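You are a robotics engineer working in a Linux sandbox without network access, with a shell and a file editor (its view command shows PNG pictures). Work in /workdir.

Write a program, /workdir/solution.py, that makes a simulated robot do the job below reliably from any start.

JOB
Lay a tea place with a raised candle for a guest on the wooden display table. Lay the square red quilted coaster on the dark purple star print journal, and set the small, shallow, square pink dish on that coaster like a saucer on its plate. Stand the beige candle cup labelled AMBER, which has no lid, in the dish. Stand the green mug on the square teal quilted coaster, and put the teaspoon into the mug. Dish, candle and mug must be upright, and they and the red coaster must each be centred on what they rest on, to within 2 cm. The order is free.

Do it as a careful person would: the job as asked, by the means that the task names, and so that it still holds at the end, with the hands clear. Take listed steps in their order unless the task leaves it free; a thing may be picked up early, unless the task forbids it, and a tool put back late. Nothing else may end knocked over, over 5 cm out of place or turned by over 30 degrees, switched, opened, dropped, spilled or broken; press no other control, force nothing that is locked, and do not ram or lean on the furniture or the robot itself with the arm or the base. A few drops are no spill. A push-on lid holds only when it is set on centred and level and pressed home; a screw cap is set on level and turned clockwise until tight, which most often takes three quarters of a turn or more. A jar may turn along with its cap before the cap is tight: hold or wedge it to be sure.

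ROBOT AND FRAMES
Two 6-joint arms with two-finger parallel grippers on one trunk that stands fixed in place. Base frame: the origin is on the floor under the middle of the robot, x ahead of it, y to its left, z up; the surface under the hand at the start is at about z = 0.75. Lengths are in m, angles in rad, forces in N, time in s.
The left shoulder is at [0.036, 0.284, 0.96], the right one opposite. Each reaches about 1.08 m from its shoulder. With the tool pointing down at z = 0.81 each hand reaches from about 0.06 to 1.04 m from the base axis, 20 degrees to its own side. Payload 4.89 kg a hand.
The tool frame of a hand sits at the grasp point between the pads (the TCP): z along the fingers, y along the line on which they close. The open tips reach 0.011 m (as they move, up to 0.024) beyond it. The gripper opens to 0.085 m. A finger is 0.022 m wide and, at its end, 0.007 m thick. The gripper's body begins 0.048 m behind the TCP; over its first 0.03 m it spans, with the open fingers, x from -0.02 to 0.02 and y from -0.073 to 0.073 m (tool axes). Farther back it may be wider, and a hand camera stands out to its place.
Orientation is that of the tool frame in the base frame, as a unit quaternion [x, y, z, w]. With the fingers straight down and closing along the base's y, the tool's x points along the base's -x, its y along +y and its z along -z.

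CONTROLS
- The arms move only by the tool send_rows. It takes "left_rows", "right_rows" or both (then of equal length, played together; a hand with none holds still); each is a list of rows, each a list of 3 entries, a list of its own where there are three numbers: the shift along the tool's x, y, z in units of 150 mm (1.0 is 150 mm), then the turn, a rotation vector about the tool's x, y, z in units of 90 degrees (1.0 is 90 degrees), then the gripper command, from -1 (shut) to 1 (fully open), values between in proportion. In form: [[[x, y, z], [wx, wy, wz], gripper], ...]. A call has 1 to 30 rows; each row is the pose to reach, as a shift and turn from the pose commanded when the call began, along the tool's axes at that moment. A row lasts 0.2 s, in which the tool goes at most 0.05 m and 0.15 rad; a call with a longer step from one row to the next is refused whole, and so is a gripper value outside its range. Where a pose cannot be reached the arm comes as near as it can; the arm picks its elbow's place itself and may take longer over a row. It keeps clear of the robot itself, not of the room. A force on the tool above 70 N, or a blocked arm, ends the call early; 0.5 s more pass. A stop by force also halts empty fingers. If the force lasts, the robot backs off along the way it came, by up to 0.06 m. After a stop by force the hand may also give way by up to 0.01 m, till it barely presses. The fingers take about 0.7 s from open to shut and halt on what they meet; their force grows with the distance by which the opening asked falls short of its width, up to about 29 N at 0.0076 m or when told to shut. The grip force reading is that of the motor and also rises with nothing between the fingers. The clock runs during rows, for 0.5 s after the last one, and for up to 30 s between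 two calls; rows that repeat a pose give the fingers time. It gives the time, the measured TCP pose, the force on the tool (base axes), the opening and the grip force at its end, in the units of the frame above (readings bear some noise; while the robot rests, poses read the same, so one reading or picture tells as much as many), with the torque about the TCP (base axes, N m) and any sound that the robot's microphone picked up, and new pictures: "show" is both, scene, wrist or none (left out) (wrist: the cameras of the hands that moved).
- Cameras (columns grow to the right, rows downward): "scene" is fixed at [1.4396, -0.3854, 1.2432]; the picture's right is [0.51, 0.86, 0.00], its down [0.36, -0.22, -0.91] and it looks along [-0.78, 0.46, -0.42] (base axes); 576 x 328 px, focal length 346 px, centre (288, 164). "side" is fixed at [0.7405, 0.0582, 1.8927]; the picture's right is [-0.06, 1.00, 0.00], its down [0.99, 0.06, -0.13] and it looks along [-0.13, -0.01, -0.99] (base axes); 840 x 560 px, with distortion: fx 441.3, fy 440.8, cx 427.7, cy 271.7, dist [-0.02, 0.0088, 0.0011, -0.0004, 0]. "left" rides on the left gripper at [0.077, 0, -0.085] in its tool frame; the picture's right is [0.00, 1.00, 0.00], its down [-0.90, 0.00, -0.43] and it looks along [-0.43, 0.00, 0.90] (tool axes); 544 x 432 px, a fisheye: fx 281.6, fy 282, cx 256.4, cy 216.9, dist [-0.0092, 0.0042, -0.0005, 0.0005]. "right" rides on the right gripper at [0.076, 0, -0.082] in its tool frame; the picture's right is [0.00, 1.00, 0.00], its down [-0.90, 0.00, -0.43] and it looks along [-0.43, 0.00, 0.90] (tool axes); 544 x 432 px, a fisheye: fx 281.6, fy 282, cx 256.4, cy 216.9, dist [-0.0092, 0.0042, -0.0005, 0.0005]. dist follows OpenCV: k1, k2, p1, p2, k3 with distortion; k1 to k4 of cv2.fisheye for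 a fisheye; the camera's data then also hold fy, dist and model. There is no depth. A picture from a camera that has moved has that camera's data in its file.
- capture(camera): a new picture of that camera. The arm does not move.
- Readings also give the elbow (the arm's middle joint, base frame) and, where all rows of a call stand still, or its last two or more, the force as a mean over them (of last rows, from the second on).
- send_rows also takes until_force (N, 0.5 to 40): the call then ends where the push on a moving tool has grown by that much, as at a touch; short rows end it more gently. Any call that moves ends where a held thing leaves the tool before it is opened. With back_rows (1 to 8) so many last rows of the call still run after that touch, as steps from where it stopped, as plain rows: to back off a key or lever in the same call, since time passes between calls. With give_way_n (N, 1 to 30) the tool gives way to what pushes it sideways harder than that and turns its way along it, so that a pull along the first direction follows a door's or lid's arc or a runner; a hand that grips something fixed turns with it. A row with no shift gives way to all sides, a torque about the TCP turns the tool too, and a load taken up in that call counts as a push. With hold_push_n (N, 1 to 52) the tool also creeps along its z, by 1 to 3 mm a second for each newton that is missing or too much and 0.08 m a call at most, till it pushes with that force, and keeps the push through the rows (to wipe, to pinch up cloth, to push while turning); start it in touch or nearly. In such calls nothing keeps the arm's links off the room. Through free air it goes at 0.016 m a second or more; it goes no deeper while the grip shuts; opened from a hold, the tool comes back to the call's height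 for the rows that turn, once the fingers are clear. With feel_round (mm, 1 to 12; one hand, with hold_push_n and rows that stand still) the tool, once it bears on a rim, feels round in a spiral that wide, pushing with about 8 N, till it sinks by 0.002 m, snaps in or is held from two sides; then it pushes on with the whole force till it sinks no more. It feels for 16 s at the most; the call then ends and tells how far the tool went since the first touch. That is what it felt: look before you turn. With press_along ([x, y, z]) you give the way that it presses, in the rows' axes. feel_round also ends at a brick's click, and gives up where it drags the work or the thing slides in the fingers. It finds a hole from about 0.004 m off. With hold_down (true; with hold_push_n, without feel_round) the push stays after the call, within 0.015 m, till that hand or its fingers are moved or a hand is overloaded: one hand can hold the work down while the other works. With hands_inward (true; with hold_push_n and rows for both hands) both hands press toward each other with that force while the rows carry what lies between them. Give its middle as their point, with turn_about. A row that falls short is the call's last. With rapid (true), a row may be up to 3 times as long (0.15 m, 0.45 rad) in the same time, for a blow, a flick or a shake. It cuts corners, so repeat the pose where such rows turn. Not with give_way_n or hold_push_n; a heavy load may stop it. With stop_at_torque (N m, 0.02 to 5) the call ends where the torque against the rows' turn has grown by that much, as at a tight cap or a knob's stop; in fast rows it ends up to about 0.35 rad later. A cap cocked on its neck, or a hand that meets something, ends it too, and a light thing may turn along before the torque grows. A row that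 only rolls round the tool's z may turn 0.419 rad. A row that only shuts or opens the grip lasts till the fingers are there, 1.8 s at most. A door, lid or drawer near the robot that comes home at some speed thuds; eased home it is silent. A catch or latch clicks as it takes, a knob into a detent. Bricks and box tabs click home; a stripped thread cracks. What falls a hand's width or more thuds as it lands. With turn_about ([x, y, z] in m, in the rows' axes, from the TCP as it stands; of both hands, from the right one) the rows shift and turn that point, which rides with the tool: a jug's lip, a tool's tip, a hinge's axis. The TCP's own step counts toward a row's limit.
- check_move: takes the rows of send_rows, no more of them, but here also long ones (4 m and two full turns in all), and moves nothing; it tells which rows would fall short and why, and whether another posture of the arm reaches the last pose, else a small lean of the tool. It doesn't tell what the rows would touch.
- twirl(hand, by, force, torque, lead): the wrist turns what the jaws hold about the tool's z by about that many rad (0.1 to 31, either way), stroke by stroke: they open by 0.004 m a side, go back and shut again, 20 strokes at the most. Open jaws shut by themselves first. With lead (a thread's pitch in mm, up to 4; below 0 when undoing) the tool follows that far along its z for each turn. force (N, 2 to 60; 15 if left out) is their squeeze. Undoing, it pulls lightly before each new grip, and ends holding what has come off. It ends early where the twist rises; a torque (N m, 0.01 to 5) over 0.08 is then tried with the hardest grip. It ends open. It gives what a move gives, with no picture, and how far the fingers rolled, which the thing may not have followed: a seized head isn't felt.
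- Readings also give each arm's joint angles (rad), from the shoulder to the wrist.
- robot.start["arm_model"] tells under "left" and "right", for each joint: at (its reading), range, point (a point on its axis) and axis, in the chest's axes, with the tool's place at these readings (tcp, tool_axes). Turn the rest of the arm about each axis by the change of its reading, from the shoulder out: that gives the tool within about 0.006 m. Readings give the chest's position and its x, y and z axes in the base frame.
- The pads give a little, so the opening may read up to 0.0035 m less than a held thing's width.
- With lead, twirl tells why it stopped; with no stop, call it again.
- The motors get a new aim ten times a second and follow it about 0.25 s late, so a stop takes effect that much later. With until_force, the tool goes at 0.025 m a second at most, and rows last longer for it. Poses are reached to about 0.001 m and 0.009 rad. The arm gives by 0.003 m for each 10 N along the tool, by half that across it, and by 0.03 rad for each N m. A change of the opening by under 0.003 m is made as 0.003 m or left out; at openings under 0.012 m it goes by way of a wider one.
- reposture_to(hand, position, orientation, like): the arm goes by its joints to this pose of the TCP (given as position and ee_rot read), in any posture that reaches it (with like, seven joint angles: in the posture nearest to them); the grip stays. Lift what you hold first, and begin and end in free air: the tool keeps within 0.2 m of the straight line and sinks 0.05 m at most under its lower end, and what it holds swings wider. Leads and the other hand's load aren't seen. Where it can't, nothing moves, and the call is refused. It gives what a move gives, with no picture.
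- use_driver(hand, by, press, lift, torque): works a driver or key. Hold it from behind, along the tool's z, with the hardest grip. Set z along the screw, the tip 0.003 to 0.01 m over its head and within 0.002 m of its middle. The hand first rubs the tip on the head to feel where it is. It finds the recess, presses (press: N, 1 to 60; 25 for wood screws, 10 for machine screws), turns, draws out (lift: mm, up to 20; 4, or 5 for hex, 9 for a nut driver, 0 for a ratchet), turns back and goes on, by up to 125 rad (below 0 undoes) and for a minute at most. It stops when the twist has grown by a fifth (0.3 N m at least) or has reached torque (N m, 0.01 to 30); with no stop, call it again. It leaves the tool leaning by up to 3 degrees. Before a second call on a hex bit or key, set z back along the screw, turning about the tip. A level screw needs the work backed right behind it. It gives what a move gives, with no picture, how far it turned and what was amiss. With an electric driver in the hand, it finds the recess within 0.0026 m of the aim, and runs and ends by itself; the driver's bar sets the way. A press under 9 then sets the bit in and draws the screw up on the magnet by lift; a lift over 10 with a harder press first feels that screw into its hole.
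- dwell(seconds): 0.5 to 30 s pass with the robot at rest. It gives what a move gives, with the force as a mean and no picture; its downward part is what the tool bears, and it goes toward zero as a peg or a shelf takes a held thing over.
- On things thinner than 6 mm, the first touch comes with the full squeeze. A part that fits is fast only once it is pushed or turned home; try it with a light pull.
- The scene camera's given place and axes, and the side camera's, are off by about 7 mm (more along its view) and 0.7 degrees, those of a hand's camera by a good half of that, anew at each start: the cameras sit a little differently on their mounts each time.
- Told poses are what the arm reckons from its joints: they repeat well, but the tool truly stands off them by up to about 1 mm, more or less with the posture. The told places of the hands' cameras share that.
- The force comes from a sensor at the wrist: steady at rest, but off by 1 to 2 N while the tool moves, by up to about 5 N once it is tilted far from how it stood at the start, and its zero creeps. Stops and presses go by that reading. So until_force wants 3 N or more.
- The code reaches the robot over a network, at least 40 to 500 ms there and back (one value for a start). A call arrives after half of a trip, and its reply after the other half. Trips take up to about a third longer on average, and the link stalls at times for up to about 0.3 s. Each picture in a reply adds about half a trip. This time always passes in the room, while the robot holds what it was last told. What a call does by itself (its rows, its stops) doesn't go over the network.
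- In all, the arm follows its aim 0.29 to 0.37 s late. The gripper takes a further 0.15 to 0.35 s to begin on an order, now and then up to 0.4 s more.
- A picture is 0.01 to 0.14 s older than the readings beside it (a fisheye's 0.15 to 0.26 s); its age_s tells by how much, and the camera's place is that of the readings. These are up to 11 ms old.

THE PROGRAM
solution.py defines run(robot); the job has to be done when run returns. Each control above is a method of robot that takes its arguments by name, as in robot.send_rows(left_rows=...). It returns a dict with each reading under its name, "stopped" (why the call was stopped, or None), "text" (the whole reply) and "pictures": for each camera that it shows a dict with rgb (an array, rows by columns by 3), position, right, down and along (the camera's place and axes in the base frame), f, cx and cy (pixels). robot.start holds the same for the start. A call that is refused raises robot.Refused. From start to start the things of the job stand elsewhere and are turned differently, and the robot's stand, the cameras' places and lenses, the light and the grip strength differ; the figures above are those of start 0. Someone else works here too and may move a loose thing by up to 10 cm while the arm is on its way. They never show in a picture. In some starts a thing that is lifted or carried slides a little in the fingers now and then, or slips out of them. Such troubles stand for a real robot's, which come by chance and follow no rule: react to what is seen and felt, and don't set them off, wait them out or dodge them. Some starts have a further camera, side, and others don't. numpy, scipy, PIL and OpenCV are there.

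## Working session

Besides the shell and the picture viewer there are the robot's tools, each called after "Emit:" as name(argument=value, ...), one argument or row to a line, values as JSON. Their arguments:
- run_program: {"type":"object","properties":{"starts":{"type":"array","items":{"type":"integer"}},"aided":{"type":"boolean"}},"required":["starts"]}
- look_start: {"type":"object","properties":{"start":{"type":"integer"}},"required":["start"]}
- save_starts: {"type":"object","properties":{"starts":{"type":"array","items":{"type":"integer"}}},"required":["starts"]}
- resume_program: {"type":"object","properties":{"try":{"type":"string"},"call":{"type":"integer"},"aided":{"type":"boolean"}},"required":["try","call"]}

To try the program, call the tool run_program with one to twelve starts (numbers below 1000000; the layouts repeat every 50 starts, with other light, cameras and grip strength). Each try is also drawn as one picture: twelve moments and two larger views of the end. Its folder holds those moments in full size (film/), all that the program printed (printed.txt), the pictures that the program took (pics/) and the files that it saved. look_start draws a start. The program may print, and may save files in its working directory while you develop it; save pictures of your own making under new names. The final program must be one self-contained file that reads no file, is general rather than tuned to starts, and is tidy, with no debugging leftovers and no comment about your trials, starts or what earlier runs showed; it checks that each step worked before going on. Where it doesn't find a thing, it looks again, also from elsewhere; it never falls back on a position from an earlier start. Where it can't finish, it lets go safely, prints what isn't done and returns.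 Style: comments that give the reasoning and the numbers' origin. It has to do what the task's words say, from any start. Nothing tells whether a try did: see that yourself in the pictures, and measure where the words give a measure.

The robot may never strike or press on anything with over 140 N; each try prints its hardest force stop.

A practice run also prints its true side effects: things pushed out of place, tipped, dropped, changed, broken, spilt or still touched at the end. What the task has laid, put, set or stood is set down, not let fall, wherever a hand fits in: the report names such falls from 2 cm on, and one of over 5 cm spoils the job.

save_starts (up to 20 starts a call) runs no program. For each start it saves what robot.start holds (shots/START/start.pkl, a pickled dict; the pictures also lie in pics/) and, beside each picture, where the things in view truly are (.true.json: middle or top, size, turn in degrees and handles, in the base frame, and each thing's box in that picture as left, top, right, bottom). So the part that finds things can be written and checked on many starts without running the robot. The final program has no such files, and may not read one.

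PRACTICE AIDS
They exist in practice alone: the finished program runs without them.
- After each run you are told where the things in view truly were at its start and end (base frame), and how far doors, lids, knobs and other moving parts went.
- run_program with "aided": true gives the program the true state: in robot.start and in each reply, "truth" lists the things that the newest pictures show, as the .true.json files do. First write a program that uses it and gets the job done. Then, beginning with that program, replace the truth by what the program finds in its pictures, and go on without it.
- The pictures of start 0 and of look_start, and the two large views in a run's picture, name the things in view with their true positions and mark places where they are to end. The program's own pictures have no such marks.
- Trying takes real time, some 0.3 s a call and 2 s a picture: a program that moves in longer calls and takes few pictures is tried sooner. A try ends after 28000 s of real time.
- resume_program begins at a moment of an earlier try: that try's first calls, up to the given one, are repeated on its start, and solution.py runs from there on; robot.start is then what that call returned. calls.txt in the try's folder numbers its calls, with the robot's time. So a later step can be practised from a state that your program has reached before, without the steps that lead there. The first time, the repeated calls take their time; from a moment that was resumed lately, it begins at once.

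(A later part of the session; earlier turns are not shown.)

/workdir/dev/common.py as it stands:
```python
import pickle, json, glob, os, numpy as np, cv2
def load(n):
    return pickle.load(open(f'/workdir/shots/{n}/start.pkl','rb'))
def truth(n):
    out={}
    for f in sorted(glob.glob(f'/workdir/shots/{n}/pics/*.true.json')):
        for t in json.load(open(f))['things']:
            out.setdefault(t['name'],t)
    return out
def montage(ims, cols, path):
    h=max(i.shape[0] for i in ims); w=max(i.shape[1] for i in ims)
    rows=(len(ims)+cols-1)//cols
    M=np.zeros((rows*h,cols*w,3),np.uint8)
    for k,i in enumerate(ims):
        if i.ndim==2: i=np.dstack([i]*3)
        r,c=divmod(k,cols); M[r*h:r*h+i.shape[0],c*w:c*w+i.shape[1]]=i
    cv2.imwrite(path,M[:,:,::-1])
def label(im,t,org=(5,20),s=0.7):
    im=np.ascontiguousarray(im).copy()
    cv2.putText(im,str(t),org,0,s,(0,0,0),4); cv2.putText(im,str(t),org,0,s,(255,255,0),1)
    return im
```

View /workdir/view/side0.png

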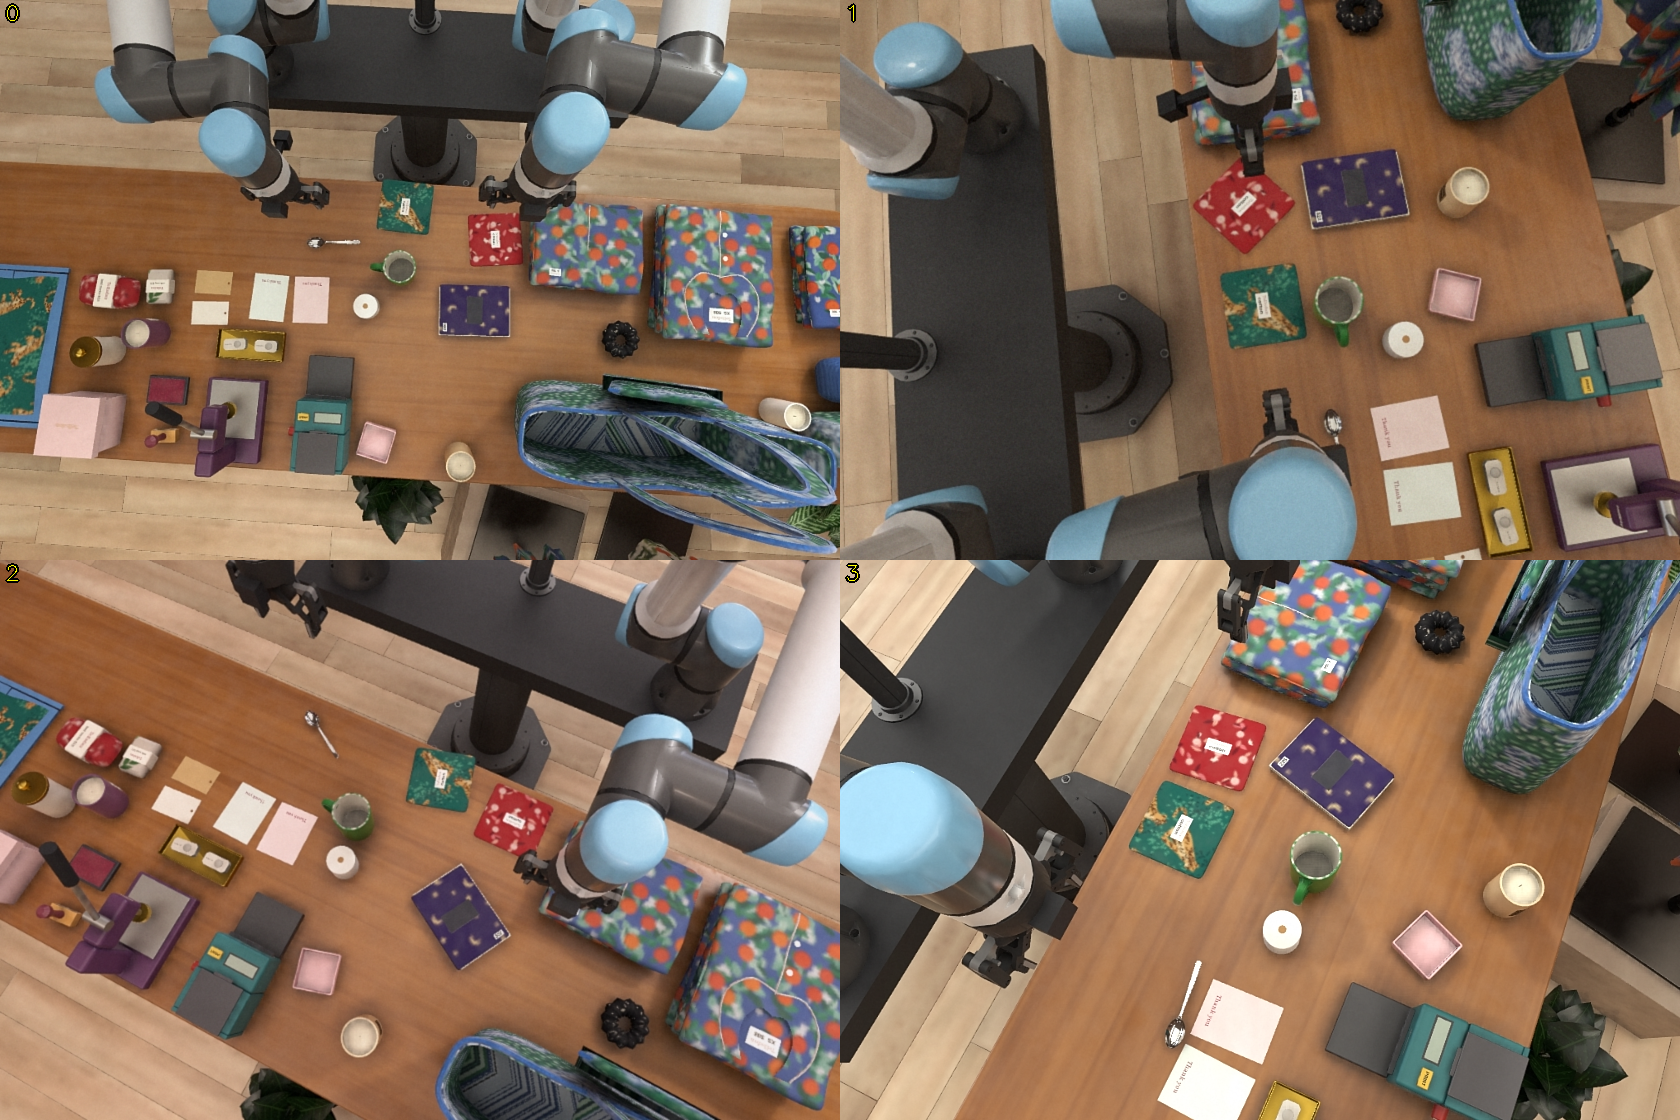

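View /workdir/view/scene0.png

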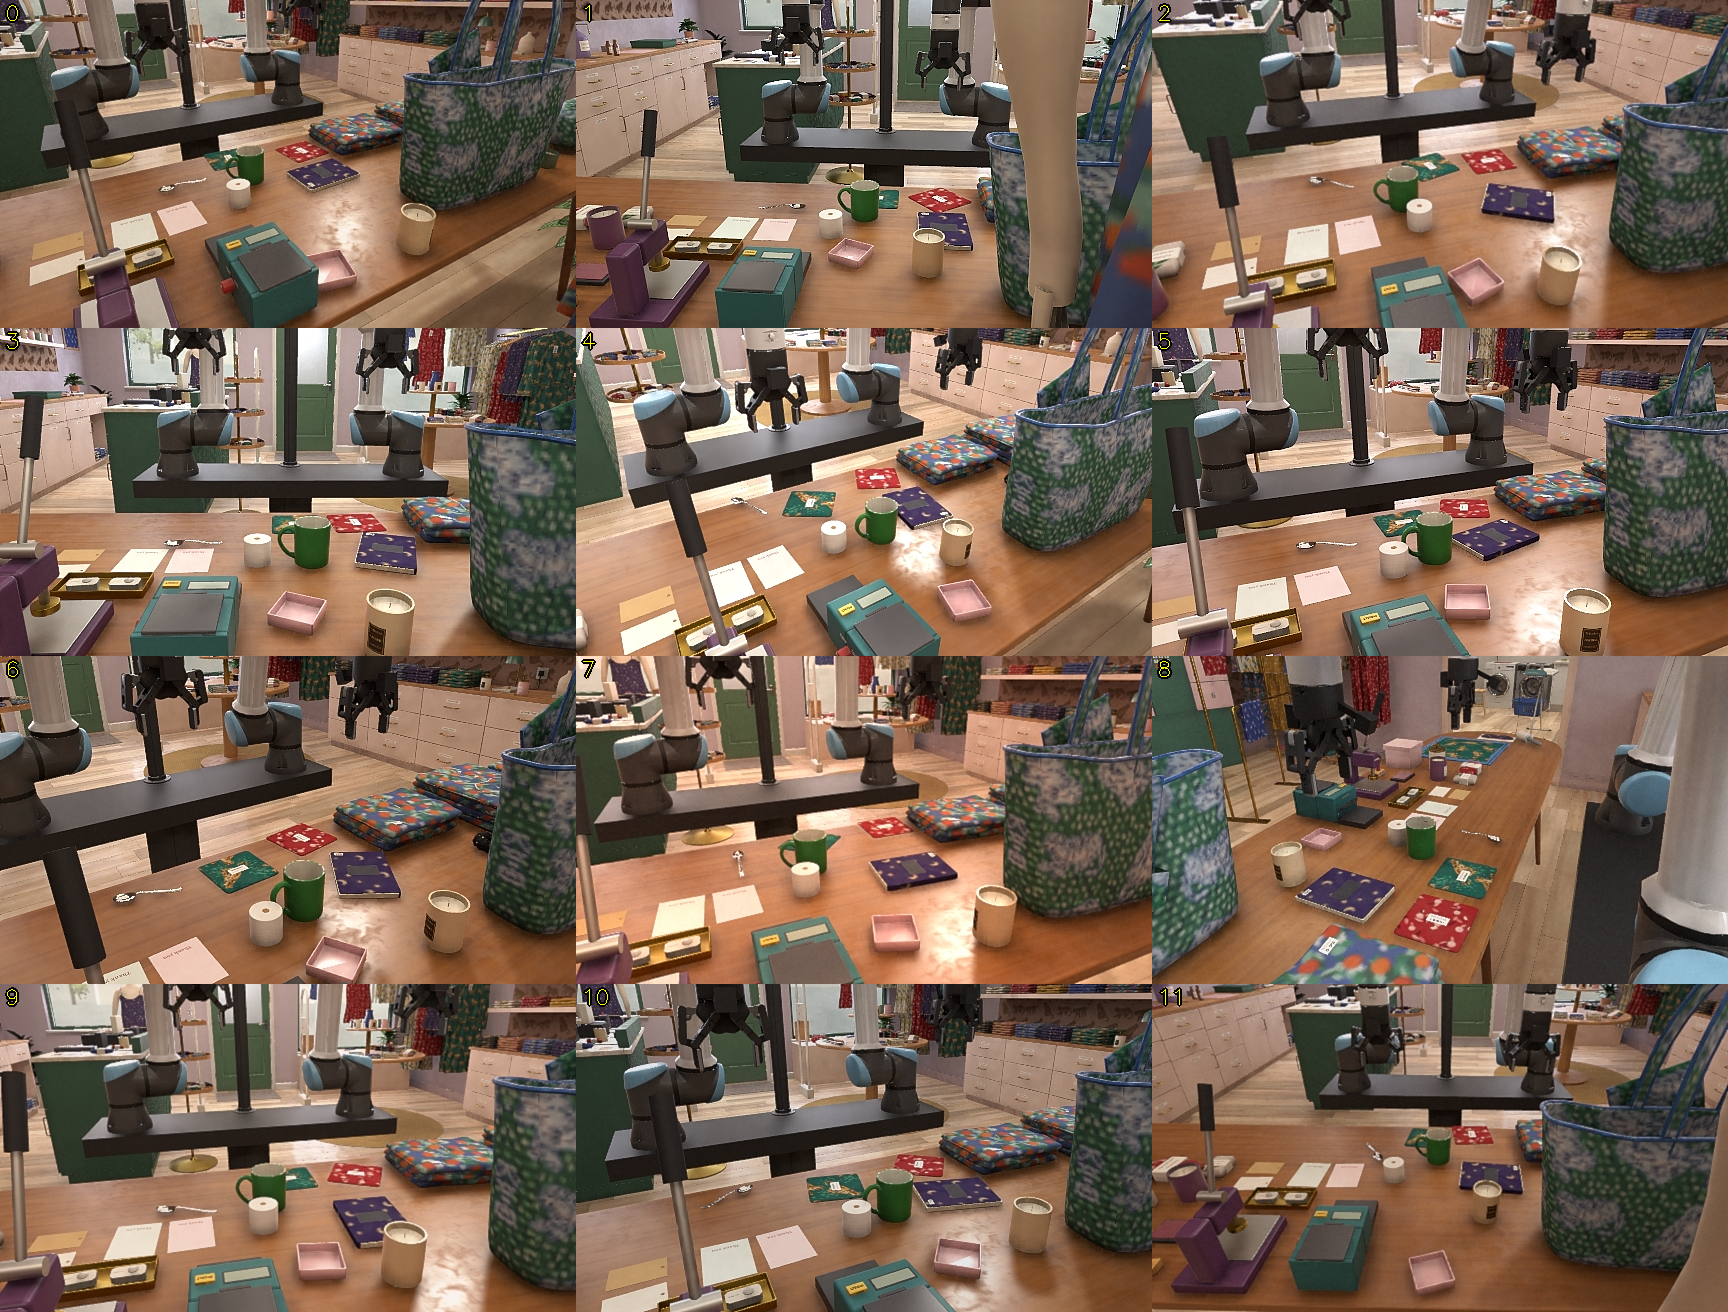

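```bash
cd /workdir; cat > dev/xlib.py <<'E'
import numpy as np, cv2, pickle, math
from scipy.spatial.transform import Rotation as Rot
def down(yaw=0.0):
    return Rot.from_euler('z',yaw).as_matrix()@np.diag([-1.,1,-1])
def rv(v): return Rot.from_rotvec(v).as_matrix()
class X:
    def __init__(s,robot):
        s.r=robot; s.last=robot.start; s.n=0
        s.g={h:min(1,robot.start[h+'_width']/0.0425-1) for h in('left','right')}
    def pose(s,h):
        return np.array(s.last[h+'_position']),Rot.from_quat(s.last[h+'_ee_rot']).as_matrix()
    def rows(s,h,p,R,g,n,k0,k1,start):
        p0,R0=start; pc,Rc=s.pose(h)
        w=Rot.from_matrix(R@R0.T).as_rotvec()
        out=[]
        for k in range(k0,k1):
            t=(k+1)/n
            pk=p0+t*(p-p0); Rk=rv(w*t)@R0
            out.append([(Rc.T@(pk-pc)/0.15).tolist(),(Rot.from_matrix(Rc.T@Rk).as_rotvec()/(np.pi/2)).tolist(),g])
        return out
    def go(s,targets,step=0.035,astep=0.12,hold=0,pr=True,**kw):
        n=1; st={}
        T={}
        for h,(p,R) in targets.items():
            st[h]=s.pose(h)
            p=st[h][0] if p is None else np.array(p,float); R=st[h][1] if R is None else R
            T[h]=(p,R)
            n=max(n,math.ceil(np.linalg.norm(p-st[h][0])/step),math.ceil(Rot.from_matrix(R@st[h][1].T).magnitude()/astep))
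        k=0
        while k<n:
            k1=min(n,k+(30-hold)); a={}
            for h,(p,R) in T.items():
                a[h+'_rows']=s.rows(h,p,R,s.g[h],n,k,k1,st[h])
                if k1==n: a[h+'_rows']+=[a[h+'_rows'][-1]]*hold
            s.last=s.r.send_rows(**a,**kw); k=k1
            if s.last['stopped']: break
        if pr:
            for h in T: s.rep(h,T[h][0])
        return s.last
    def mv(s,h,p=None,R=None,**kw): return s.go({h:(p,R)},**kw)
    def rel(s,h,d,**kw): return s.mv(h,s.pose(h)[0]+np.array(d),**kw)
    def rep(s,h,p=None):
        L=s.last
        print('t%.1f'%L['time'],h,L[h+'_position'],'err',None if p is None else np.round((np.array(L[h+'_position'])-p)*1000,1),'F',L[h+'_force'],'T',L[h+'_torque'],'w',L[h+'_width'],L[h+'_grip_force'],L['stopped'])
    def grip(s,h,w,n=1,**kw):
        s.g[h]=float(np.clip(w/0.0425-1,-1,1))
        s.last=s.r.send_rows(**{h+'_rows':[[[0,0,0],[0,0,0],s.g[h]]]*n},**kw); s.rep(h)
    def cap(s,c,name=None):
        r=s.r.capture(camera=c)
        if name: pickle.dump(r,open(name+'.pkl','wb'))
        return r
    def truth(s,r=None):
        r=r or s.last
        return {t['name']:t for t in r['truth']}
E
cat > solution.py <<'E'
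import sys,os
sys.path.insert(0,'/workdir/dev')
from xlib import *
def run(robot):
    print(os.getcwd(), [a for a in dir(robot) if not a.startswith('_')])
    x=X(robot); T=x.truth(); print(T.keys())
    x.mv('right',[0.5,-0.35,1.1])
    c=np.array(T['quilted blossom print coaster']['centre']); yaw=np.radians(T['quilted blossom print coaster']['yaw'])
    for name in ['pin dish','scented candle','mug','quilted blossom print coaster']:
        p=np.array(T[name]['centre'])
        x.mv('left',[p[0],p[1],0.93],down(0))
        print(x.last['text'])
        r=x.cap('left'); print(r['text'], r.keys())
    x.grip('left',0.06)
    x.mv('left',[c[0],c[1],0.79],down(0))
    x.cap('left')
    x.rel('left',[0,0,-0.04],until_force=5,step=0.004)
    print(x.last['text'])
    x.last=robot.send_rows(left_rows=[[[0,0,0],[0,0,0],x.g['left']]]*3+[[[0,0,0],[0,0,0],-1]]*10,hold_push_n=8); x.g['left']=-1; x.rep('left')
    print(x.last['text'])
    x.cap('left');x.cap('scene')
    x.rel('left',[0,0,0.05])
    x.cap('left');r=x.cap('scene'); print(x.truth(r)['quilted blossom print coaster'])
E
```

```text
(no output)
```

Emit:
run_program(
  starts=[3],
  aided=true,
)

```text
start 3: the program ran to its end; ended at 26 s after 19 calls; force stops 0; side effects: none; picture: runs/003_start3/film.png
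truly, at the start (base frame, m): quilted blossom print coaster middle [0.461, 0.165, 0.752], turned 5.0 degrees; cloth-bound star print journal middle [0.666, 0.2, 0.758], turned -107.0 degrees; pin dish middle [0.918, -0.022, 0.761], turned 156.0 degrees; scented candle middle [1.01, 0.106, 0.794], turned 44.0 degrees; mug middle [0.704, 0.002, 0.797], turned -90.0 degrees; quilted tiger print coaster middle [0.47, 0.0, 0.752], turned -90.0 degrees; teaspoon middle [0.605, -0.259, 0.757], turned -83.0 degrees; folded orange grove print pyjama shorts middle [0.516, 0.449, 0.802], turned -92.0 degrees; folded orange grove print pyjama shorts middle [0.511, 0.446, 0.781], turned -90.0 degrees; folded orange grove print pyjama shorts middle [0.506, 0.449, 0.76], turned -92.0 degrees; quilted tiger print clutch middle [0.841, 0.511, 1.034], turned -93.0 degrees
truly, at the end (base frame, m): quilted blossom print coaster middle [0.462, 0.164, 0.752], turned 5.0 degrees; cloth-bound star print journal middle [0.666, 0.2, 0.758], turned -107.0 degrees; pin dish middle [0.918, -0.022, 0.761], turned 156.0 degrees; scented candle middle [1.01, 0.106, 0.794], turned 44.0 degrees; mug middle [0.704, 0.002, 0.797], turned -90.0 degrees; quilted tiger print coaster middle [0.47, 0.0, 0.752], turned -90.0 degrees; teaspoon middle [0.605, -0.259, 0.757], turned -83.0 degrees; folded orange grove print pyjama shorts middle [0.511, 0.446, 0.781], turned -90.0 degrees; folded orange grove print pyjama shorts middle [0.516, 0.449, 0.802], turned -92.0 degrees; folded orange grove print pyjama shorts middle [0.506, 0.449, 0.76], turned -92.0 degrees; ticket roll middle [0.7, -0.1, 0.778], turned -90.0 degrees; thank-you card middle [0.69, -0.36, 0.75], turned -92.0 degrees; thank-you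 card middle [0.69, -0.25, 0.75], turned -88.0 degrees; gift tag middle [0.66, -0.51, 0.75], turned -90.0 degrees
truly, parts that move: ticket printer print key slides from 0 (shut) to 2 (open) mm: -0 at the start, -0 to -0 on the way, -0 at the end; ticket printer lid turns from 0 (shut) to 105 (open) degrees: -0 at the start, -0 to -0 on the way, -0 at the end; ticket printer power dial turns from 0 (shut) to 90 (open) degrees: 0 at the start, 0 to 0 on the way, 0 at the end
d; the commanded pose now lies on the row's line, as far along as the tool got
time: 19.9
left_position: [0.4613, 0.1648, 0.7736]
left_ee_rot: [0.0, 1.0, 0.001, 0.0]
left_force: [0.7, 0.2, 0.4]
left_torque: [-0.05, 0.11, 0.01]
left_width: 0.0605
left_grip_force: 0.4
left_joint angles: [0.283, 0.384, 0.0, 2.229, 2.613, 1.573, 0.281]
left_elbow: [0.2111, 0.3688, 1.3541]
right_position: [0.4998, -0.3498, 1.1002]
right_ee_rot: [0.0, 1.0, 0.0, 0.001]
right_force: [0.2, 0.0, 0.0]
right_torque: [0.02, 0.03, 0.01]
right_width: 0.0853
right_grip_force: 0.1
right_joint angles: [-0.148, -0.155, 0.0, 1.822, 1.669, 1.569, -0.148]
right_elbow: [-0.004, -0.4029, 1.38]
left joints allow a turn about the tool's z of: [3.316, -2.793]
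chest position: [-0.0001, 0.0, 0.9601]
chest axes: [[1.0, 0.0, 0.0], [0.0, 1.0, 0.0], [0.0, 0.0, 1.0]]
stopped in row 7 (left hand): the force on the tool changed by as much as was asked; the commanded pose now lies on the row's line, as far along as the tool got
t22.6 left [0.4621, 0.1645, 0.7786] err None F [0.9, 0.2, 1.0] T [-0.07, 0.14, 0.0] w 0.0251 2.2 stopped in row 4 (left hand): the held thing left the tool; the commanded pose is now the measured one
time: 22.6
left_position: [0.4621, 0.1645, 0.7786]
left_ee_rot: [0.001, 1.0, 0.0, 0.0]
left_force: [0.9, 0.2, 1.0]
left_mean force: [-0.85, 0.17, 8.8]
left_torque: [-0.07, 0.14, 0.0]
left_width: 0.0251
left_grip_force: 2.2
left_joint angles: [0.281, 0.372, 0.0, 2.225, 2.597, 1.571, 0.279]
left_elbow: [0.2061, 0.371, 1.3559]
right_position: [0.4997, -0.3499, 1.1004]
right_ee_rot: [0.0, 1.0, 0.0, 0.001]
right_force: [0.4, -0.3, -0.2]
right_mean force: [0.1, -0.14, -0.15]
right_torque: [0.06, 0.06, 0.0]
right_width: 0.0853
right_grip_force: 0.2
right_joint angles: [-0.148, -0.155, 0.0, 1.822, 1.669, 1.569, -0.148]
right_elbow: [-0.004, -0.4029, 1.38]
left joints allow a turn about the tool's z of: [3.316, -2.793]
chest position: [-0.0002, -0.0001, 0.9601]
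chest axes: [[1.0, 0.0, 0.0002], [0.0, 1.0, 0.0001], [-0.0002, -0.0001, 1.0]]
stopped in row 4 (left hand): the held thing left the tool; the commanded pose is now the measured one
t24.8 left [0.4619, 0.165, 0.8258] err [-0.2  0.5 -2.8] F [0.2, 0.7, -0.3] T [-0.11, 0.09, 0.0] w 0.0 16.8 stopped in row 2 (left hand): the held thing left the tool; the commanded pose is now the measured one
{'name': 'quilted blossom print coaster', 'centre': [0.462, 0.164, 0.752], 'size': [0.14, 0.14, 0.005], 'yaw': 5.0, 'tilt': 0, 'foot_top_z': [0.75, 0.755]}
```

```bash
cd /workdir; ls runs/003_start3 runs/003_start3/*/; cat runs/003_start3/calls.txt; grep -v -e '^right_' -e '^chest' -e elbow runs/003_start3/printed.txt | cut -c1-400| head -90; cd dev; python3 -c "
from common import *
fs=sorted(glob.glob('../runs/003_start3/pics/*left.png'))[1:]
montage([label(cv2.imread(f)[:,:,::-1],f[-12:]) for f in fs[:6]],3,'../view/a.png')"
```

```text
runs/003_start3:
calls.txt
film
film.png
pics
printed.txt
solution.py

runs/003_start3/film/:
00_0s.png
01_5s.png
02_5s.png
03_13s.png
04_13s.png
05_20s.png
06_20s.png
07_23s.png
08_23s.png
09_26s.png
10_26s.png
11_26s.png

runs/003_start3/pics/:
000_left.json
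000_left.png
000_right.json
000_right.png
000_scene.json
000_scene.png
000_side.json
000_side.png
004_left.json
004_left.png
006_left.json
006_left.png
008_left.json
008_left.png
011_left.json
011_left.png
014_left.json
014_left.png
018_left.json
018_left.png
019_scene.json
019_scene.png
021_left.json
021_left.png
022_scene.json
022_scene.png
1 1.6 s send_rows
2 5.2 s send_rows
3 5.5 s capture
4 6.8 s send_rows
5 7.2 s capture
6 9.5 s send_rows
7 9.9 s capture
8 12.8 s send_rows
9 13.2 s capture
10 15.1 s send_rows
11 17.1 s send_rows
12 17.5 s capture
13 19.9 s send_rows
14 22.6 s send_rows
15 22.9 s capture
16 23.5 s capture
17 24.8 s send_rows
18 25.2 s capture
19 25.7 s capture
/workdir/runs/003_start3 ['Refused', 'start']
dict_keys(['quilted blossom print coaster', 'cloth-bound star print journal', 'pin dish', 'scented candle', 'mug', 'quilted tiger print coaster', 'teaspoon', 'folded orange grove print pyjama shorts', 'quilted tiger print clutch'])
t1.6 right [0.5002, -0.3499, 1.0998] err [ 0.2  0.1 -0.2] F [0.2, 0.5, 0.2] T [-0.06, 0.03, 0.0] w 0.0853 0.0 None
t5.2 left [0.854, 0.0141, 0.9581] err [-64.   36.1  28.1] F [0.3, -0.2, -0.8] T [0.01, 0.06, 0.01] w 0.0853 0.1 None
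time: 5.2
left_position: [0.854, 0.0141, 0.9581]
left_ee_rot: [0.0, 1.0, 0.0, 0.001]
left_force: [0.3, -0.2, -0.8]
left_torque: [0.01, 0.06, 0.01]
left_width: 0.0853
left_grip_force: 0.1
left_joint angles: [0.321, 1.264, 0.0, 0.019, 1.285, 1.571, 0.321]
left hand out of reach, approached as far as the arm can: row 13 (row 13: joint 3 at its end (1 is at the shoulder); short by 0.012 m and 0.0 rad)
left joints allow a turn about the tool's z of: [3.316, -2.618]
taken dict_keys(['stopped', 'text', 'taken', 'truth', 'pictures'])
t6.8 left [0.8575, 0.0177, 0.9577] err [-152.5  -88.3   27.7] F [-0.3, 0.2, -0.7] T [-0.03, -0.02, 0.02] w 0.0853 0.0 None
time: 6.8
left_position: [0.8575, 0.0177, 0.9577]
left_ee_rot: [0.0, 1.0, -0.002, 0.004]
left_force: [-0.3, 0.2, -0.7]
left_torque: [-0.03, -0.02, 0.02]
left_width: 0.0853
left_grip_force: 0.0
left_joint angles: [0.316, 1.264, 0.0, 0.019, 1.292, 1.571, 0.316]
left hand out of reach, approached as far as the arm can: row 1 (row 1: joint 3 at its end (1 is at the shoulder); short by 0.026 m and 0.0 rad)
left joints allow a turn about the tool's z of: [3.316, -2.618]
taken dict_keys(['stopped', 'text', 'taken', 'truth', 'pictures'])
t9.5 left [0.7042, 0.0019, 0.9303] err [ 0.2 -0.1  0.3] F [1.0, 0.1, -0.8] T [-0.03, 0.16, 0.01] w 0.0853 0.0 None
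time: 9.5
left_position: [0.7042, 0.0019, 0.9303]
left_ee_rot: [0.0, 1.0, -0.001, 0.001]
left_force: [1.0, 0.1, -0.8]
left_torque: [-0.03, 0.16, 0.01]
left_width: 0.0853
left_grip_force: 0.0
left_joint angles: [0.4, 0.716, 0.0, 1.134, 1.854, 1.569, 0.4]
left joints allow a turn about the tool's z of: [3.316, -2.618]
taken dict_keys(['stopped', 'text', 'taken', 'truth', 'pictures'])
t12.8 left [0.4607, 0.1653, 0.93] err [-0.3  0.3  0. ] F [0.9, 0.6, -0.9] T [-0.08, 0.16, 0.01] w 0.0853 0.0 None
time: 12.8
left_position: [0.4607, 0.1653, 0.93]
left_ee_rot: [0.0, 1.0, -0.001, 0.0]
left_force: [0.9, 0.6, -0.9]
left_torque: [-0.08, 0.16, 0.01]
left_width: 0.0853
left_grip_force: 0.0
left_joint angles: [0.279, 0.059, 0.0, 2.082, 2.142, 1.569, 0.279]
left joints allow a turn about the tool's z of: [3.316, -2.793]
taken dict_keys(['stopped', 'text', 'taken', 'truth', 'pictures'])
t15.1 left [0.4608, 0.1651, 0.9301] err None F [0.6, 0.0, -0.6] T [-0.01, 0.09, 0.0] w 0.0605 0.0 None
t17.1 left [0.4615, 0.1647, 0.7902] err [ 0.5 -0.3  0.2] F [0.9, -0.4, 0.4] T [0.06, 0.15, 0.03] w 0.0605 0.0 None
t19.9 left [0.4613, 0.1648, 0.7736] err [-0.2  0.1 23.4] F [0.7, 0.2, 0.4] T [-0.05, 0.11, 0.01] w 0.0605 0.4 stopped in row 7 (left hand): the force on the tool changed by as much as was asked; the commanded pose now lies on the row's line, as far along as the tool got
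time: 19.9
left_position: [0.4613, 0.1648, 0.7736]
left_ee_rot: [0.0, 1.0, 0.001, 0.0]
left_force: [0.7, 0.2, 0.4]
left_torque: [-0.05, 0.11, 0.01]
left_width: 0.0605
left_grip_force: 0.4
left_joint angles: [0.283, 0.384, 0.0, 2.229, 2.613, 1.573, 0.281]
left joints allow a turn about the tool's z of: [3.316, -2.793]
stopped in row 7 (left hand): the force on the tool changed by as much as was asked; the commanded pose now lies on the row's line, as far along as the tool got
t22.6 left [0.4621, 0.1645, 0.7786] err None F [0.9, 0.2, 1.0] T [-0.07, 0.14, 0.0] w 0.0251 2.2 stopped in row 4 (left hand): the held thing left the tool; the commanded pose is now the measured one
time: 22.6
left_position: [0.4621, 0.1645, 0.7786]
left_ee_rot: [0.001, 1.0, 0.0, 0.0]
left_force: [0.9, 0.2, 1.0]
left_mean force: [-0.85, 0.17, 8.8]
left_torque: [-0.07, 0.14, 0.0]
left_width: 0.0251
left_grip_force: 2.2
left_joint angles: [0.281, 0.372, 0.0, 2.225, 2.597, 1.571, 0.279]
left joints allow a turn about the tool's z of: [3.316, -2.793]
stopped in row 4 (left hand): the held thing left the tool; the commanded pose is now the measured one
t24.8 left [0.4619, 0.165, 0.8258] err [-0.2  0.5 -2.8] F [0.2, 0.7, -0.3] T [-0.11, 0.09, 0.0] w 0.0 16.8 stopped in row 2 (left hand): the held thing left the tool; the commanded pose is now the measured one
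{'name': 'quilted blossom print coaster', 'centre': [0.462, 0.164, 0.752], 'size': [0.14, 0.14, 0.005], 'yaw': 5.0, 'tilt': 0, 'foot_top_z': [0.75, 0.755]}
```

View /workdir/view/a.png

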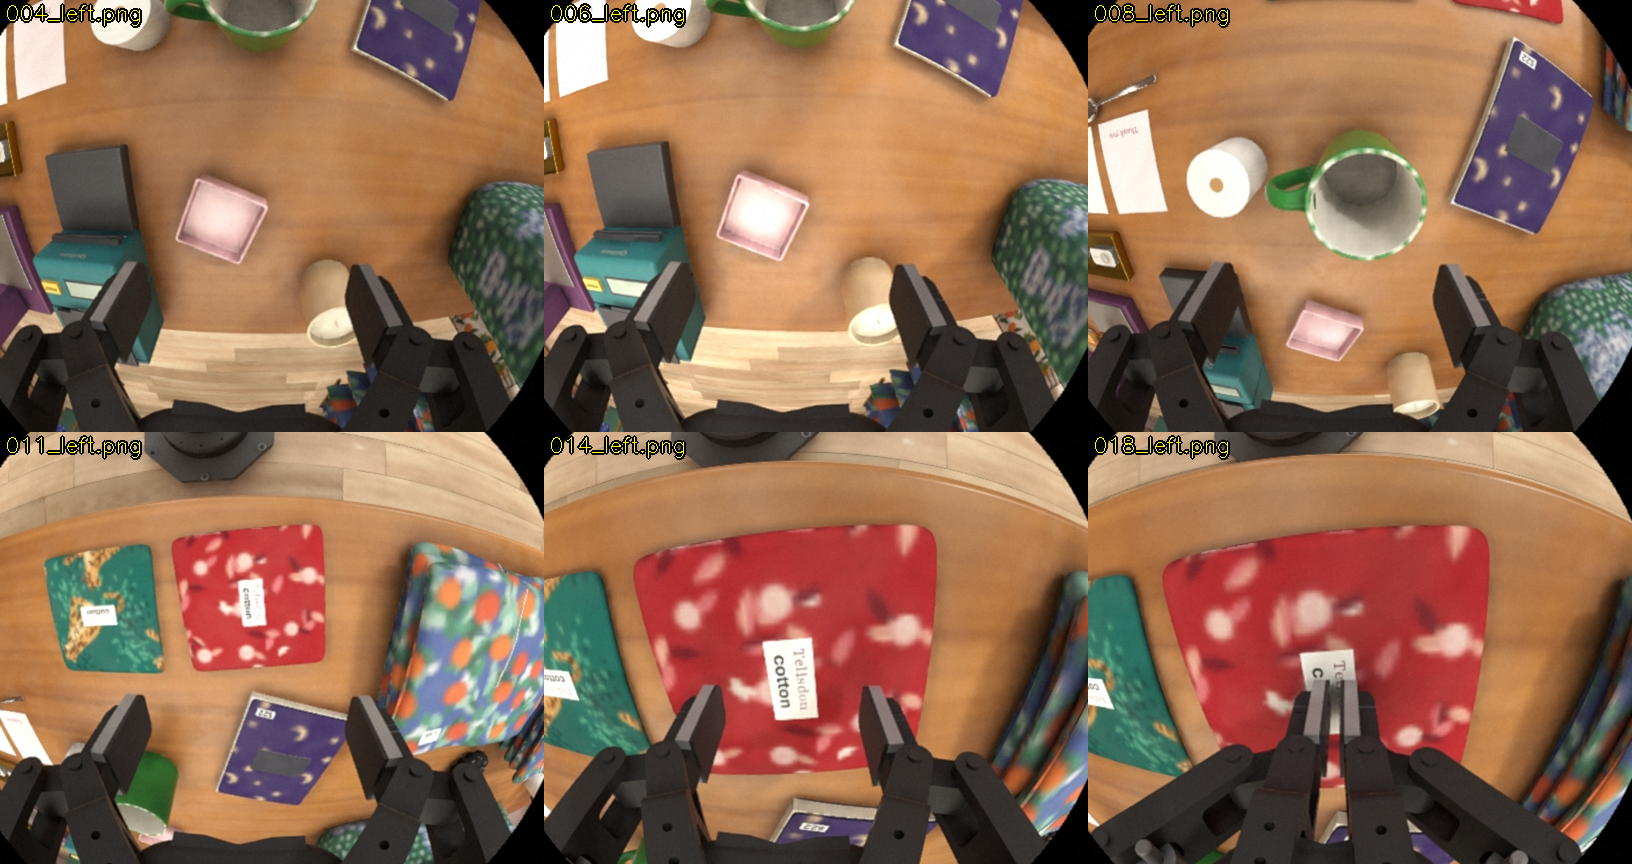

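View /workdir/runs/003_start3/film.png

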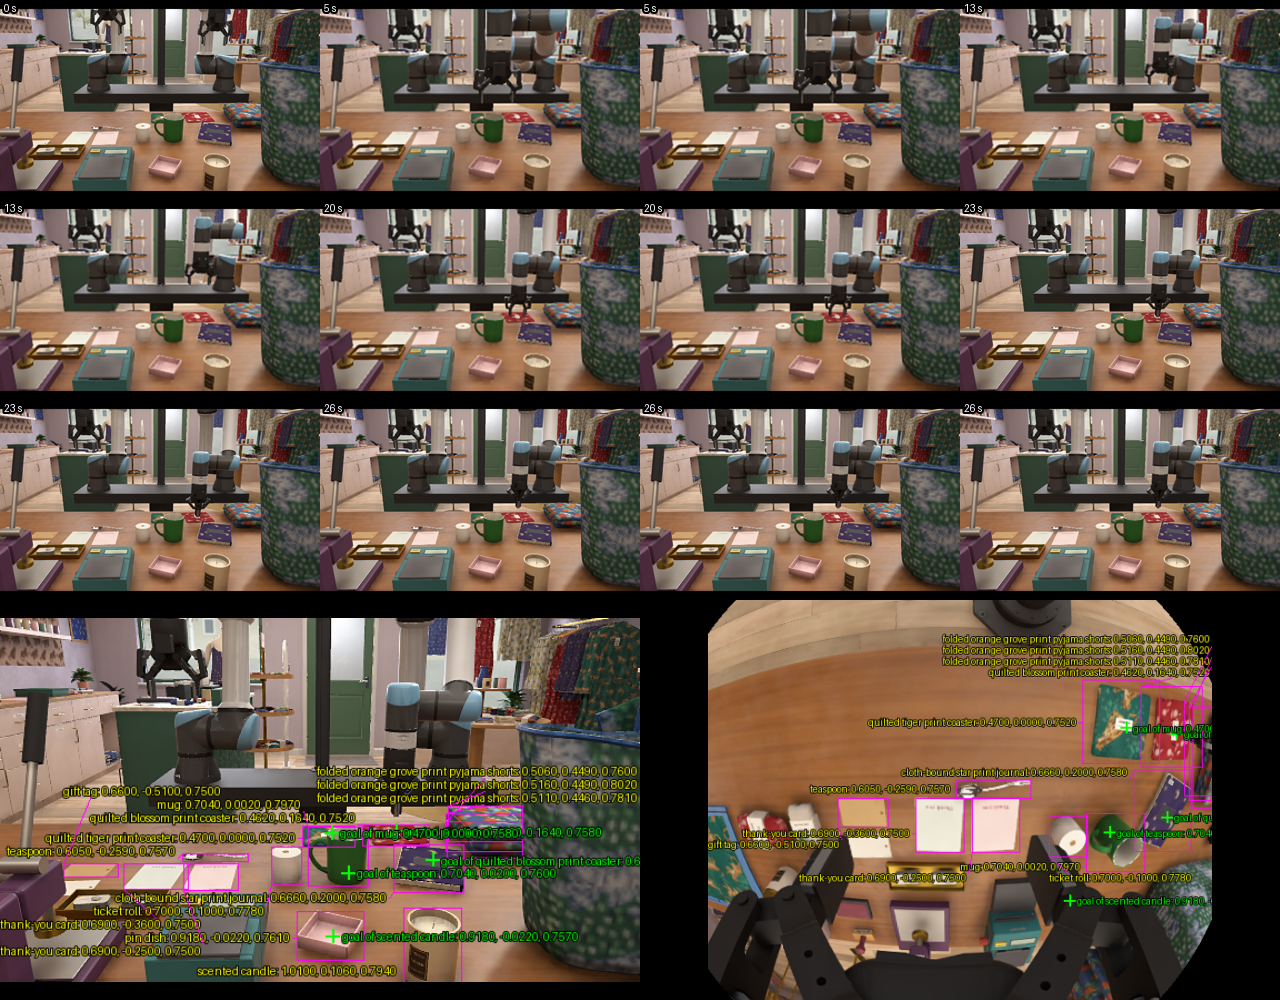

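```bash
cd /workdir/dev; python3 -c "
from common import *
for n in range(40):
    t=truth(n); r=t.get('ticket roll'); b=t.get('quilted tiger print tote bag')
    print(n,r and (r['centre'][:2],r['yaw']), b and (b['centre'],b['size'],b['yaw']), end=' ; ')
seen=set()
for n in range(40):
    for k,v in truth(n).items():
        if k not in seen: seen.add(k); print(n,v)
"
cd ..; cat > solution.py <<'E'
import sys,os
sys.path.insert(0,'/workdir/dev')
from xlib import *
def run(robot):
    x=X(robot); T=x.truth()
    c=np.array(T['quilted blossom print coaster']['centre']); yaw=np.radians(T['quilted blossom print coaster']['yaw'])
    j=np.array(T['cloth-bound star print journal']['centre'])
    yaw=(yaw+np.pi/4)%(np.pi/2)-np.pi/4
    def pair(c,yaw,half,z):
        u=np.array([-np.sin(yaw),np.cos(yaw),0]); c=np.array([c[0],c[1],z])
        return {'left':(c+u*half,down(yaw-np.pi/2)),'right':(c-u*half,down(yaw+np.pi/2))}
    x.grip('left',0.06); x.grip('right',0.06)
    x.go(pair(c,yaw,0.12,0.95))
    x.go(pair(c,yaw,0.089,0.80),hold=2)
    x.go(pair(c,yaw,0.089,0.78),hold=2)
    for k in ['left','right','scene','side']: x.cap(k)
    z={}
    for h in ['left','right']:
        x.rel(h,[0,0,-0.02],until_force=4,step=0.002); z[h]=x.pose(h)[0][2]
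        x.rel(h,[0,0,0.001],hold=1)
    P=pair(c,yaw,0.082,0)
    for h in P: P[h][0][2]=z[h]+0.001
    x.go(P)
    for k in ['left','right']: x.cap(k)
    x.go({h:(None,None) for h in P},hold=8,hold_push_n=6,hands_inward=True); print(x.last['text'])
    x.go({h:(x.pose(h)[0]+[0,0,0.03],None) for h in P},step=0.005,hold=2,hold_push_n=6,hands_inward=True); print(x.last['text'])
    for k in ['left','right','scene']: r=x.cap(k)
    print(x.truth(r).get('quilted blossom print coaster'))
    d=j-c; d[2]=0
    x.go({h:(x.pose(h)[0]+d,None) for h in P},step=0.01,hold=2,hold_push_n=6,hands_inward=True); print(x.last['text'])
    for k in ['left','right','scene']: r=x.cap(k)
    print(x.truth(r).get('quilted blossom print coaster'))
    x.go({h:(x.pose(h)[0]+[0,0,-0.013],None) for h in P},step=0.003,hold=2,hold_push_n=6,hands_inward=True)
    P=pair(j,yaw,0.092,x.pose('left')[0][2]); x.go(P)
    P=pair(j,yaw,0.092,0.9); x.go(P)
    for k in ['left','right','scene']: r=x.cap(k)
    print(x.truth(r).get('quilted blossom print coaster'))
E
```

```text
0 ([0.7, -0.1], -90.0) None ; 1 None None ; 2 None ([0.976, 0.518, 1.053], [0.559, 0.207, 0.606], -93.0) ; 3 None None ; 4 ([0.65, -0.15], -90.0) ([0.876, 0.468, 1.053], [0.559, 0.207, 0.606], -93.0) ; 5 ([0.6, -0.1], -90.0) ([0.826, 0.518, 1.053], [0.559, 0.207, 0.606], -93.0) ; 6 ([0.75, -0.1], -90.0) None ; 7 ([0.7, -0.05], -90.0) None ; 8 ([0.65, -0.15], -90.0) ([0.876, 0.468, 1.053], [0.559, 0.207, 0.606], -93.0) ; 9 ([0.75, -0.05], -90.0) None ; 10 ([0.7, -0.05], -90.0) None ; 11 ([0.7, -0.15], -90.0) None ; 12 ([0.7, -0.1], -90.0) None ; 13 None None ; 14 ([0.75, -0.1], -90.0) None ; 15 ([0.7, -0.15], -90.0) None ; 16 ([0.65, -0.15], -90.0) None ; 17 ([0.7, -0.1], -90.0) None ; 18 ([0.65, -0.1], -90.0) None ; 19 ([0.55, -0.05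], -90.0) ([0.776, 0.568, 1.053], [0.559, 0.207, 0.606], -93.0) ; 20 ([0.7, -0.15], -90.0) None ; 21 ([0.7, -0.1], -90.0) None ; 22 ([0.7, -0.1], -90.0) ([0.926, 0.518, 1.053], [0.559, 0.207, 0.606], -93.0) ; 23 ([0.7, -0.1], -90.0) ([0.926, 0.518, 1.053], [0.559, 0.207, 0.606], -93.0) ; 24 ([0.6, -0.1], -90.0) None ; 25 ([0.7, -0.1], -90.0) None ; 26 ([0.55, -0.05], -90.0) None ; 27 ([0.7, -0.1], -90.0) None ; 28 None None ; 29 ([0.65, -0.1], -90.0) None ; 30 ([0.7, -0.15], -90.0) None ; 31 ([0.7, -0.15], -90.0) ([0.926, 0.468, 1.053], [0.559, 0.207, 0.606], -93.0) ; 32 ([0.7, -0.05], -90.0) None ; 33 ([0.75, -0.1], -90.0) None ; 34 ([0.55, -0.15], -90.0) None ; 35 ([0.7, -0.15], -90.0) None ; 36 ([0.6, 0.0], -90.0) ([0.826, 0.618, 1.053], [0.559, 0.207, 0.606], -93.0) ; 37 ([0.65, -0.05], -90.0) None ; 38 ([0.65, -0.1], -90.0) None ; 39 ([0.7, -0.1], -90.0) None ; 0 {'name': 'quilted blossom print coaster', 'centre': [0.502, 0.221, 0.752], 'size': [0.14, 0.14, 0.005], 'yaw': 6.0, 'tilt': 0, 'foot_top_z': [0.75, 0.755], 'box': [219, 78, 308, 162]}
0 {'name': 'cloth-bound star print journal', 'centre': [0.692, 0.174, 0.758], 'size': [0.13, 0.18, 0.016], 'yaw': 2.0, 'tilt': 0, 'foot_top_z': [0.75, 0.766], 'box': [192, 186, 289, 252]}
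0 {'name': 'pin dish', 'centre': [1.032, -0.053, 0.761], 'size': [0.08, 0.08, 0.022], 'yaw': -14.0, 'tilt': 0, 'foot_top_z': [0.75, 0.772], 'box': [146, 318, 180, 348]}
0 {'name': 'scented candle', 'centre': [1.055, 0.152, 0.794], 'size': [0.068, 0.068, 0.088], 'yaw': 128.0, 'tilt': 0, 'foot_top_z': [0.75, 0.838], 'box': [222, 332, 252, 373]}
0 {'name': 'mug', 'centre': [0.602, -0.038, 0.797], 'size': [0.116, 0.078, 0.095], 'yaw': -90.0, 'tilt': 0, 'foot_top_z': [0.75, 0.845], 'handles': [[0.602, -0.092, 0.805]], 'box': [92, 158, 161, 217]}
0 {'name': 'quilted tiger print coaster', 'centre': [0.428, -0.022, 0.752], 'size': [0.14, 0.14, 0.005], 'yaw': -3.0, 'tilt': 0, 'foot_top_z': [0.75, 0.755], 'box': [87, 43, 175, 133]}
0 {'name': 'teaspoon', 'centre': [0.536, -0.203, 0.757], 'size': [0.14, 0.029, 0.014], 'yaw': -86.0, 'tilt': 0, 'foot_top_z': [0.75, 0.764], 'handles': [[0.534, -0.184, 0.757]], 'box': [39, 145, 89, 165]}
0 {'name': 'ticket roll', 'centre': [0.7, -0.1, 0.778], 'size': [0.06, 0.06, 0.056], 'yaw': -90.0, 'tilt': 0, 'foot_top_z': [0.75, 0.806], 'box': [93, 210, 129, 248]}
0 {'name': 'thank-you card', 'centre': [0.69, -0.25, 0.75], 'size': [0.09, 0.12, 0.001], 'yaw': -88.0, 'tilt': 0, 'foot_top_z': [0.75, 0.751], 'box': [44, 193, 85, 242]}
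0 {'name': 'folded orange grove print pyjama shorts', 'centre': [0.516, 0.449, 0.802], 'size': [0.269, 0.214, 0.021], 'yaw': -92.0, 'tilt': 0, 'foot_top_z': [0.792, 0.813], 'box': [309, 61, 476, 203]}
0 {'name': 'security tag pin', 'centre': [0.815, -0.342, 0.765], 'size': [0.018, 0.018, 0.013], 'yaw': -90.0, 'tilt': 0, 'foot_top_z': [0.758, 0.771], 'box': [47, 261, 52, 268]}
2 {'name': 'quilted tiger print clutch', 'centre': [0.891, 0.511, 1.034], 'size': [0.246, 0.017, 0.256], 'yaw': -93.0, 'tilt': 0, 'foot_top_z': [0.906, 1.162], 'box': [342, 323, 563, 521]}
2 {'name': 'quilted tiger print tote bag', 'centre': [0.976, 0.518, 1.053], 'size': [0.559, 0.207, 0.606], 'yaw': -93.0, 'tilt': 0, 'foot_top_z': [0.75, 1.356], 'box': [230, 249, 573, 525]}
2 {'name': 'star print scrunchie', 'centre': [0.794, 0.548, 0.765], 'size': [0.09, 0.09, 0.03], 'yaw': -90.0, 'tilt': 0, 'foot_top_z': [0.75, 0.78], 'box': [385, 192, 434, 247]}
5 {'name': 'embossing press lever', 'centre': [0.856, -0.41, 1.013], 'handles': [[0.829, -0.41, 1.075]], 'moves': 'turns', 'axis': [0.0, -1.0, 0.0], 'pivot': [0.9, -0.41, 0.915], 'now': -0.0, 'shut_open': [0.0, 58.0], 'box': [-55, 297, -11, 344]}
10 {'name': 'security tag', 'centre': [0.815, -0.3, 0.76], 'size': [0.056, 0.028, 0.013], 'yaw': -90.0, 'tilt': 0, 'foot_top_z': [0.754, 0.767], 'box': [14, 270, 32, 284]}
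13 {'name': 'gift tag', 'centre': [0.66, -0.56, 0.75], 'size': [0.095, 0.06, 0.001], 'yaw': -90.0, 'tilt': 0, 'foot_top_z': [0.75, 0.751], 'box': [-31, 205, -6, 228]}
13 {'name': 'brass tag tray', 'centre': [0.815, -0.44, 0.759], 'size': [0.17, 0.075, 0.018], 'yaw': -90.0, 'tilt': 0, 'foot_top_z': [0.75, 0.768], 'box': [-1, 256, 52, 291]}
26 {'name': 'ticket printer print key', 'centre': [0.816, -0.168, 0.842], 'handles': [[0.816, -0.168, 0.845]], 'moves': 'slides', 'axis': [0.0, 0.0, -1.0], 'now': -0.0, 'shut_open': [0.0, 0.002], 'box': [42, 292, 54, 301]}
```

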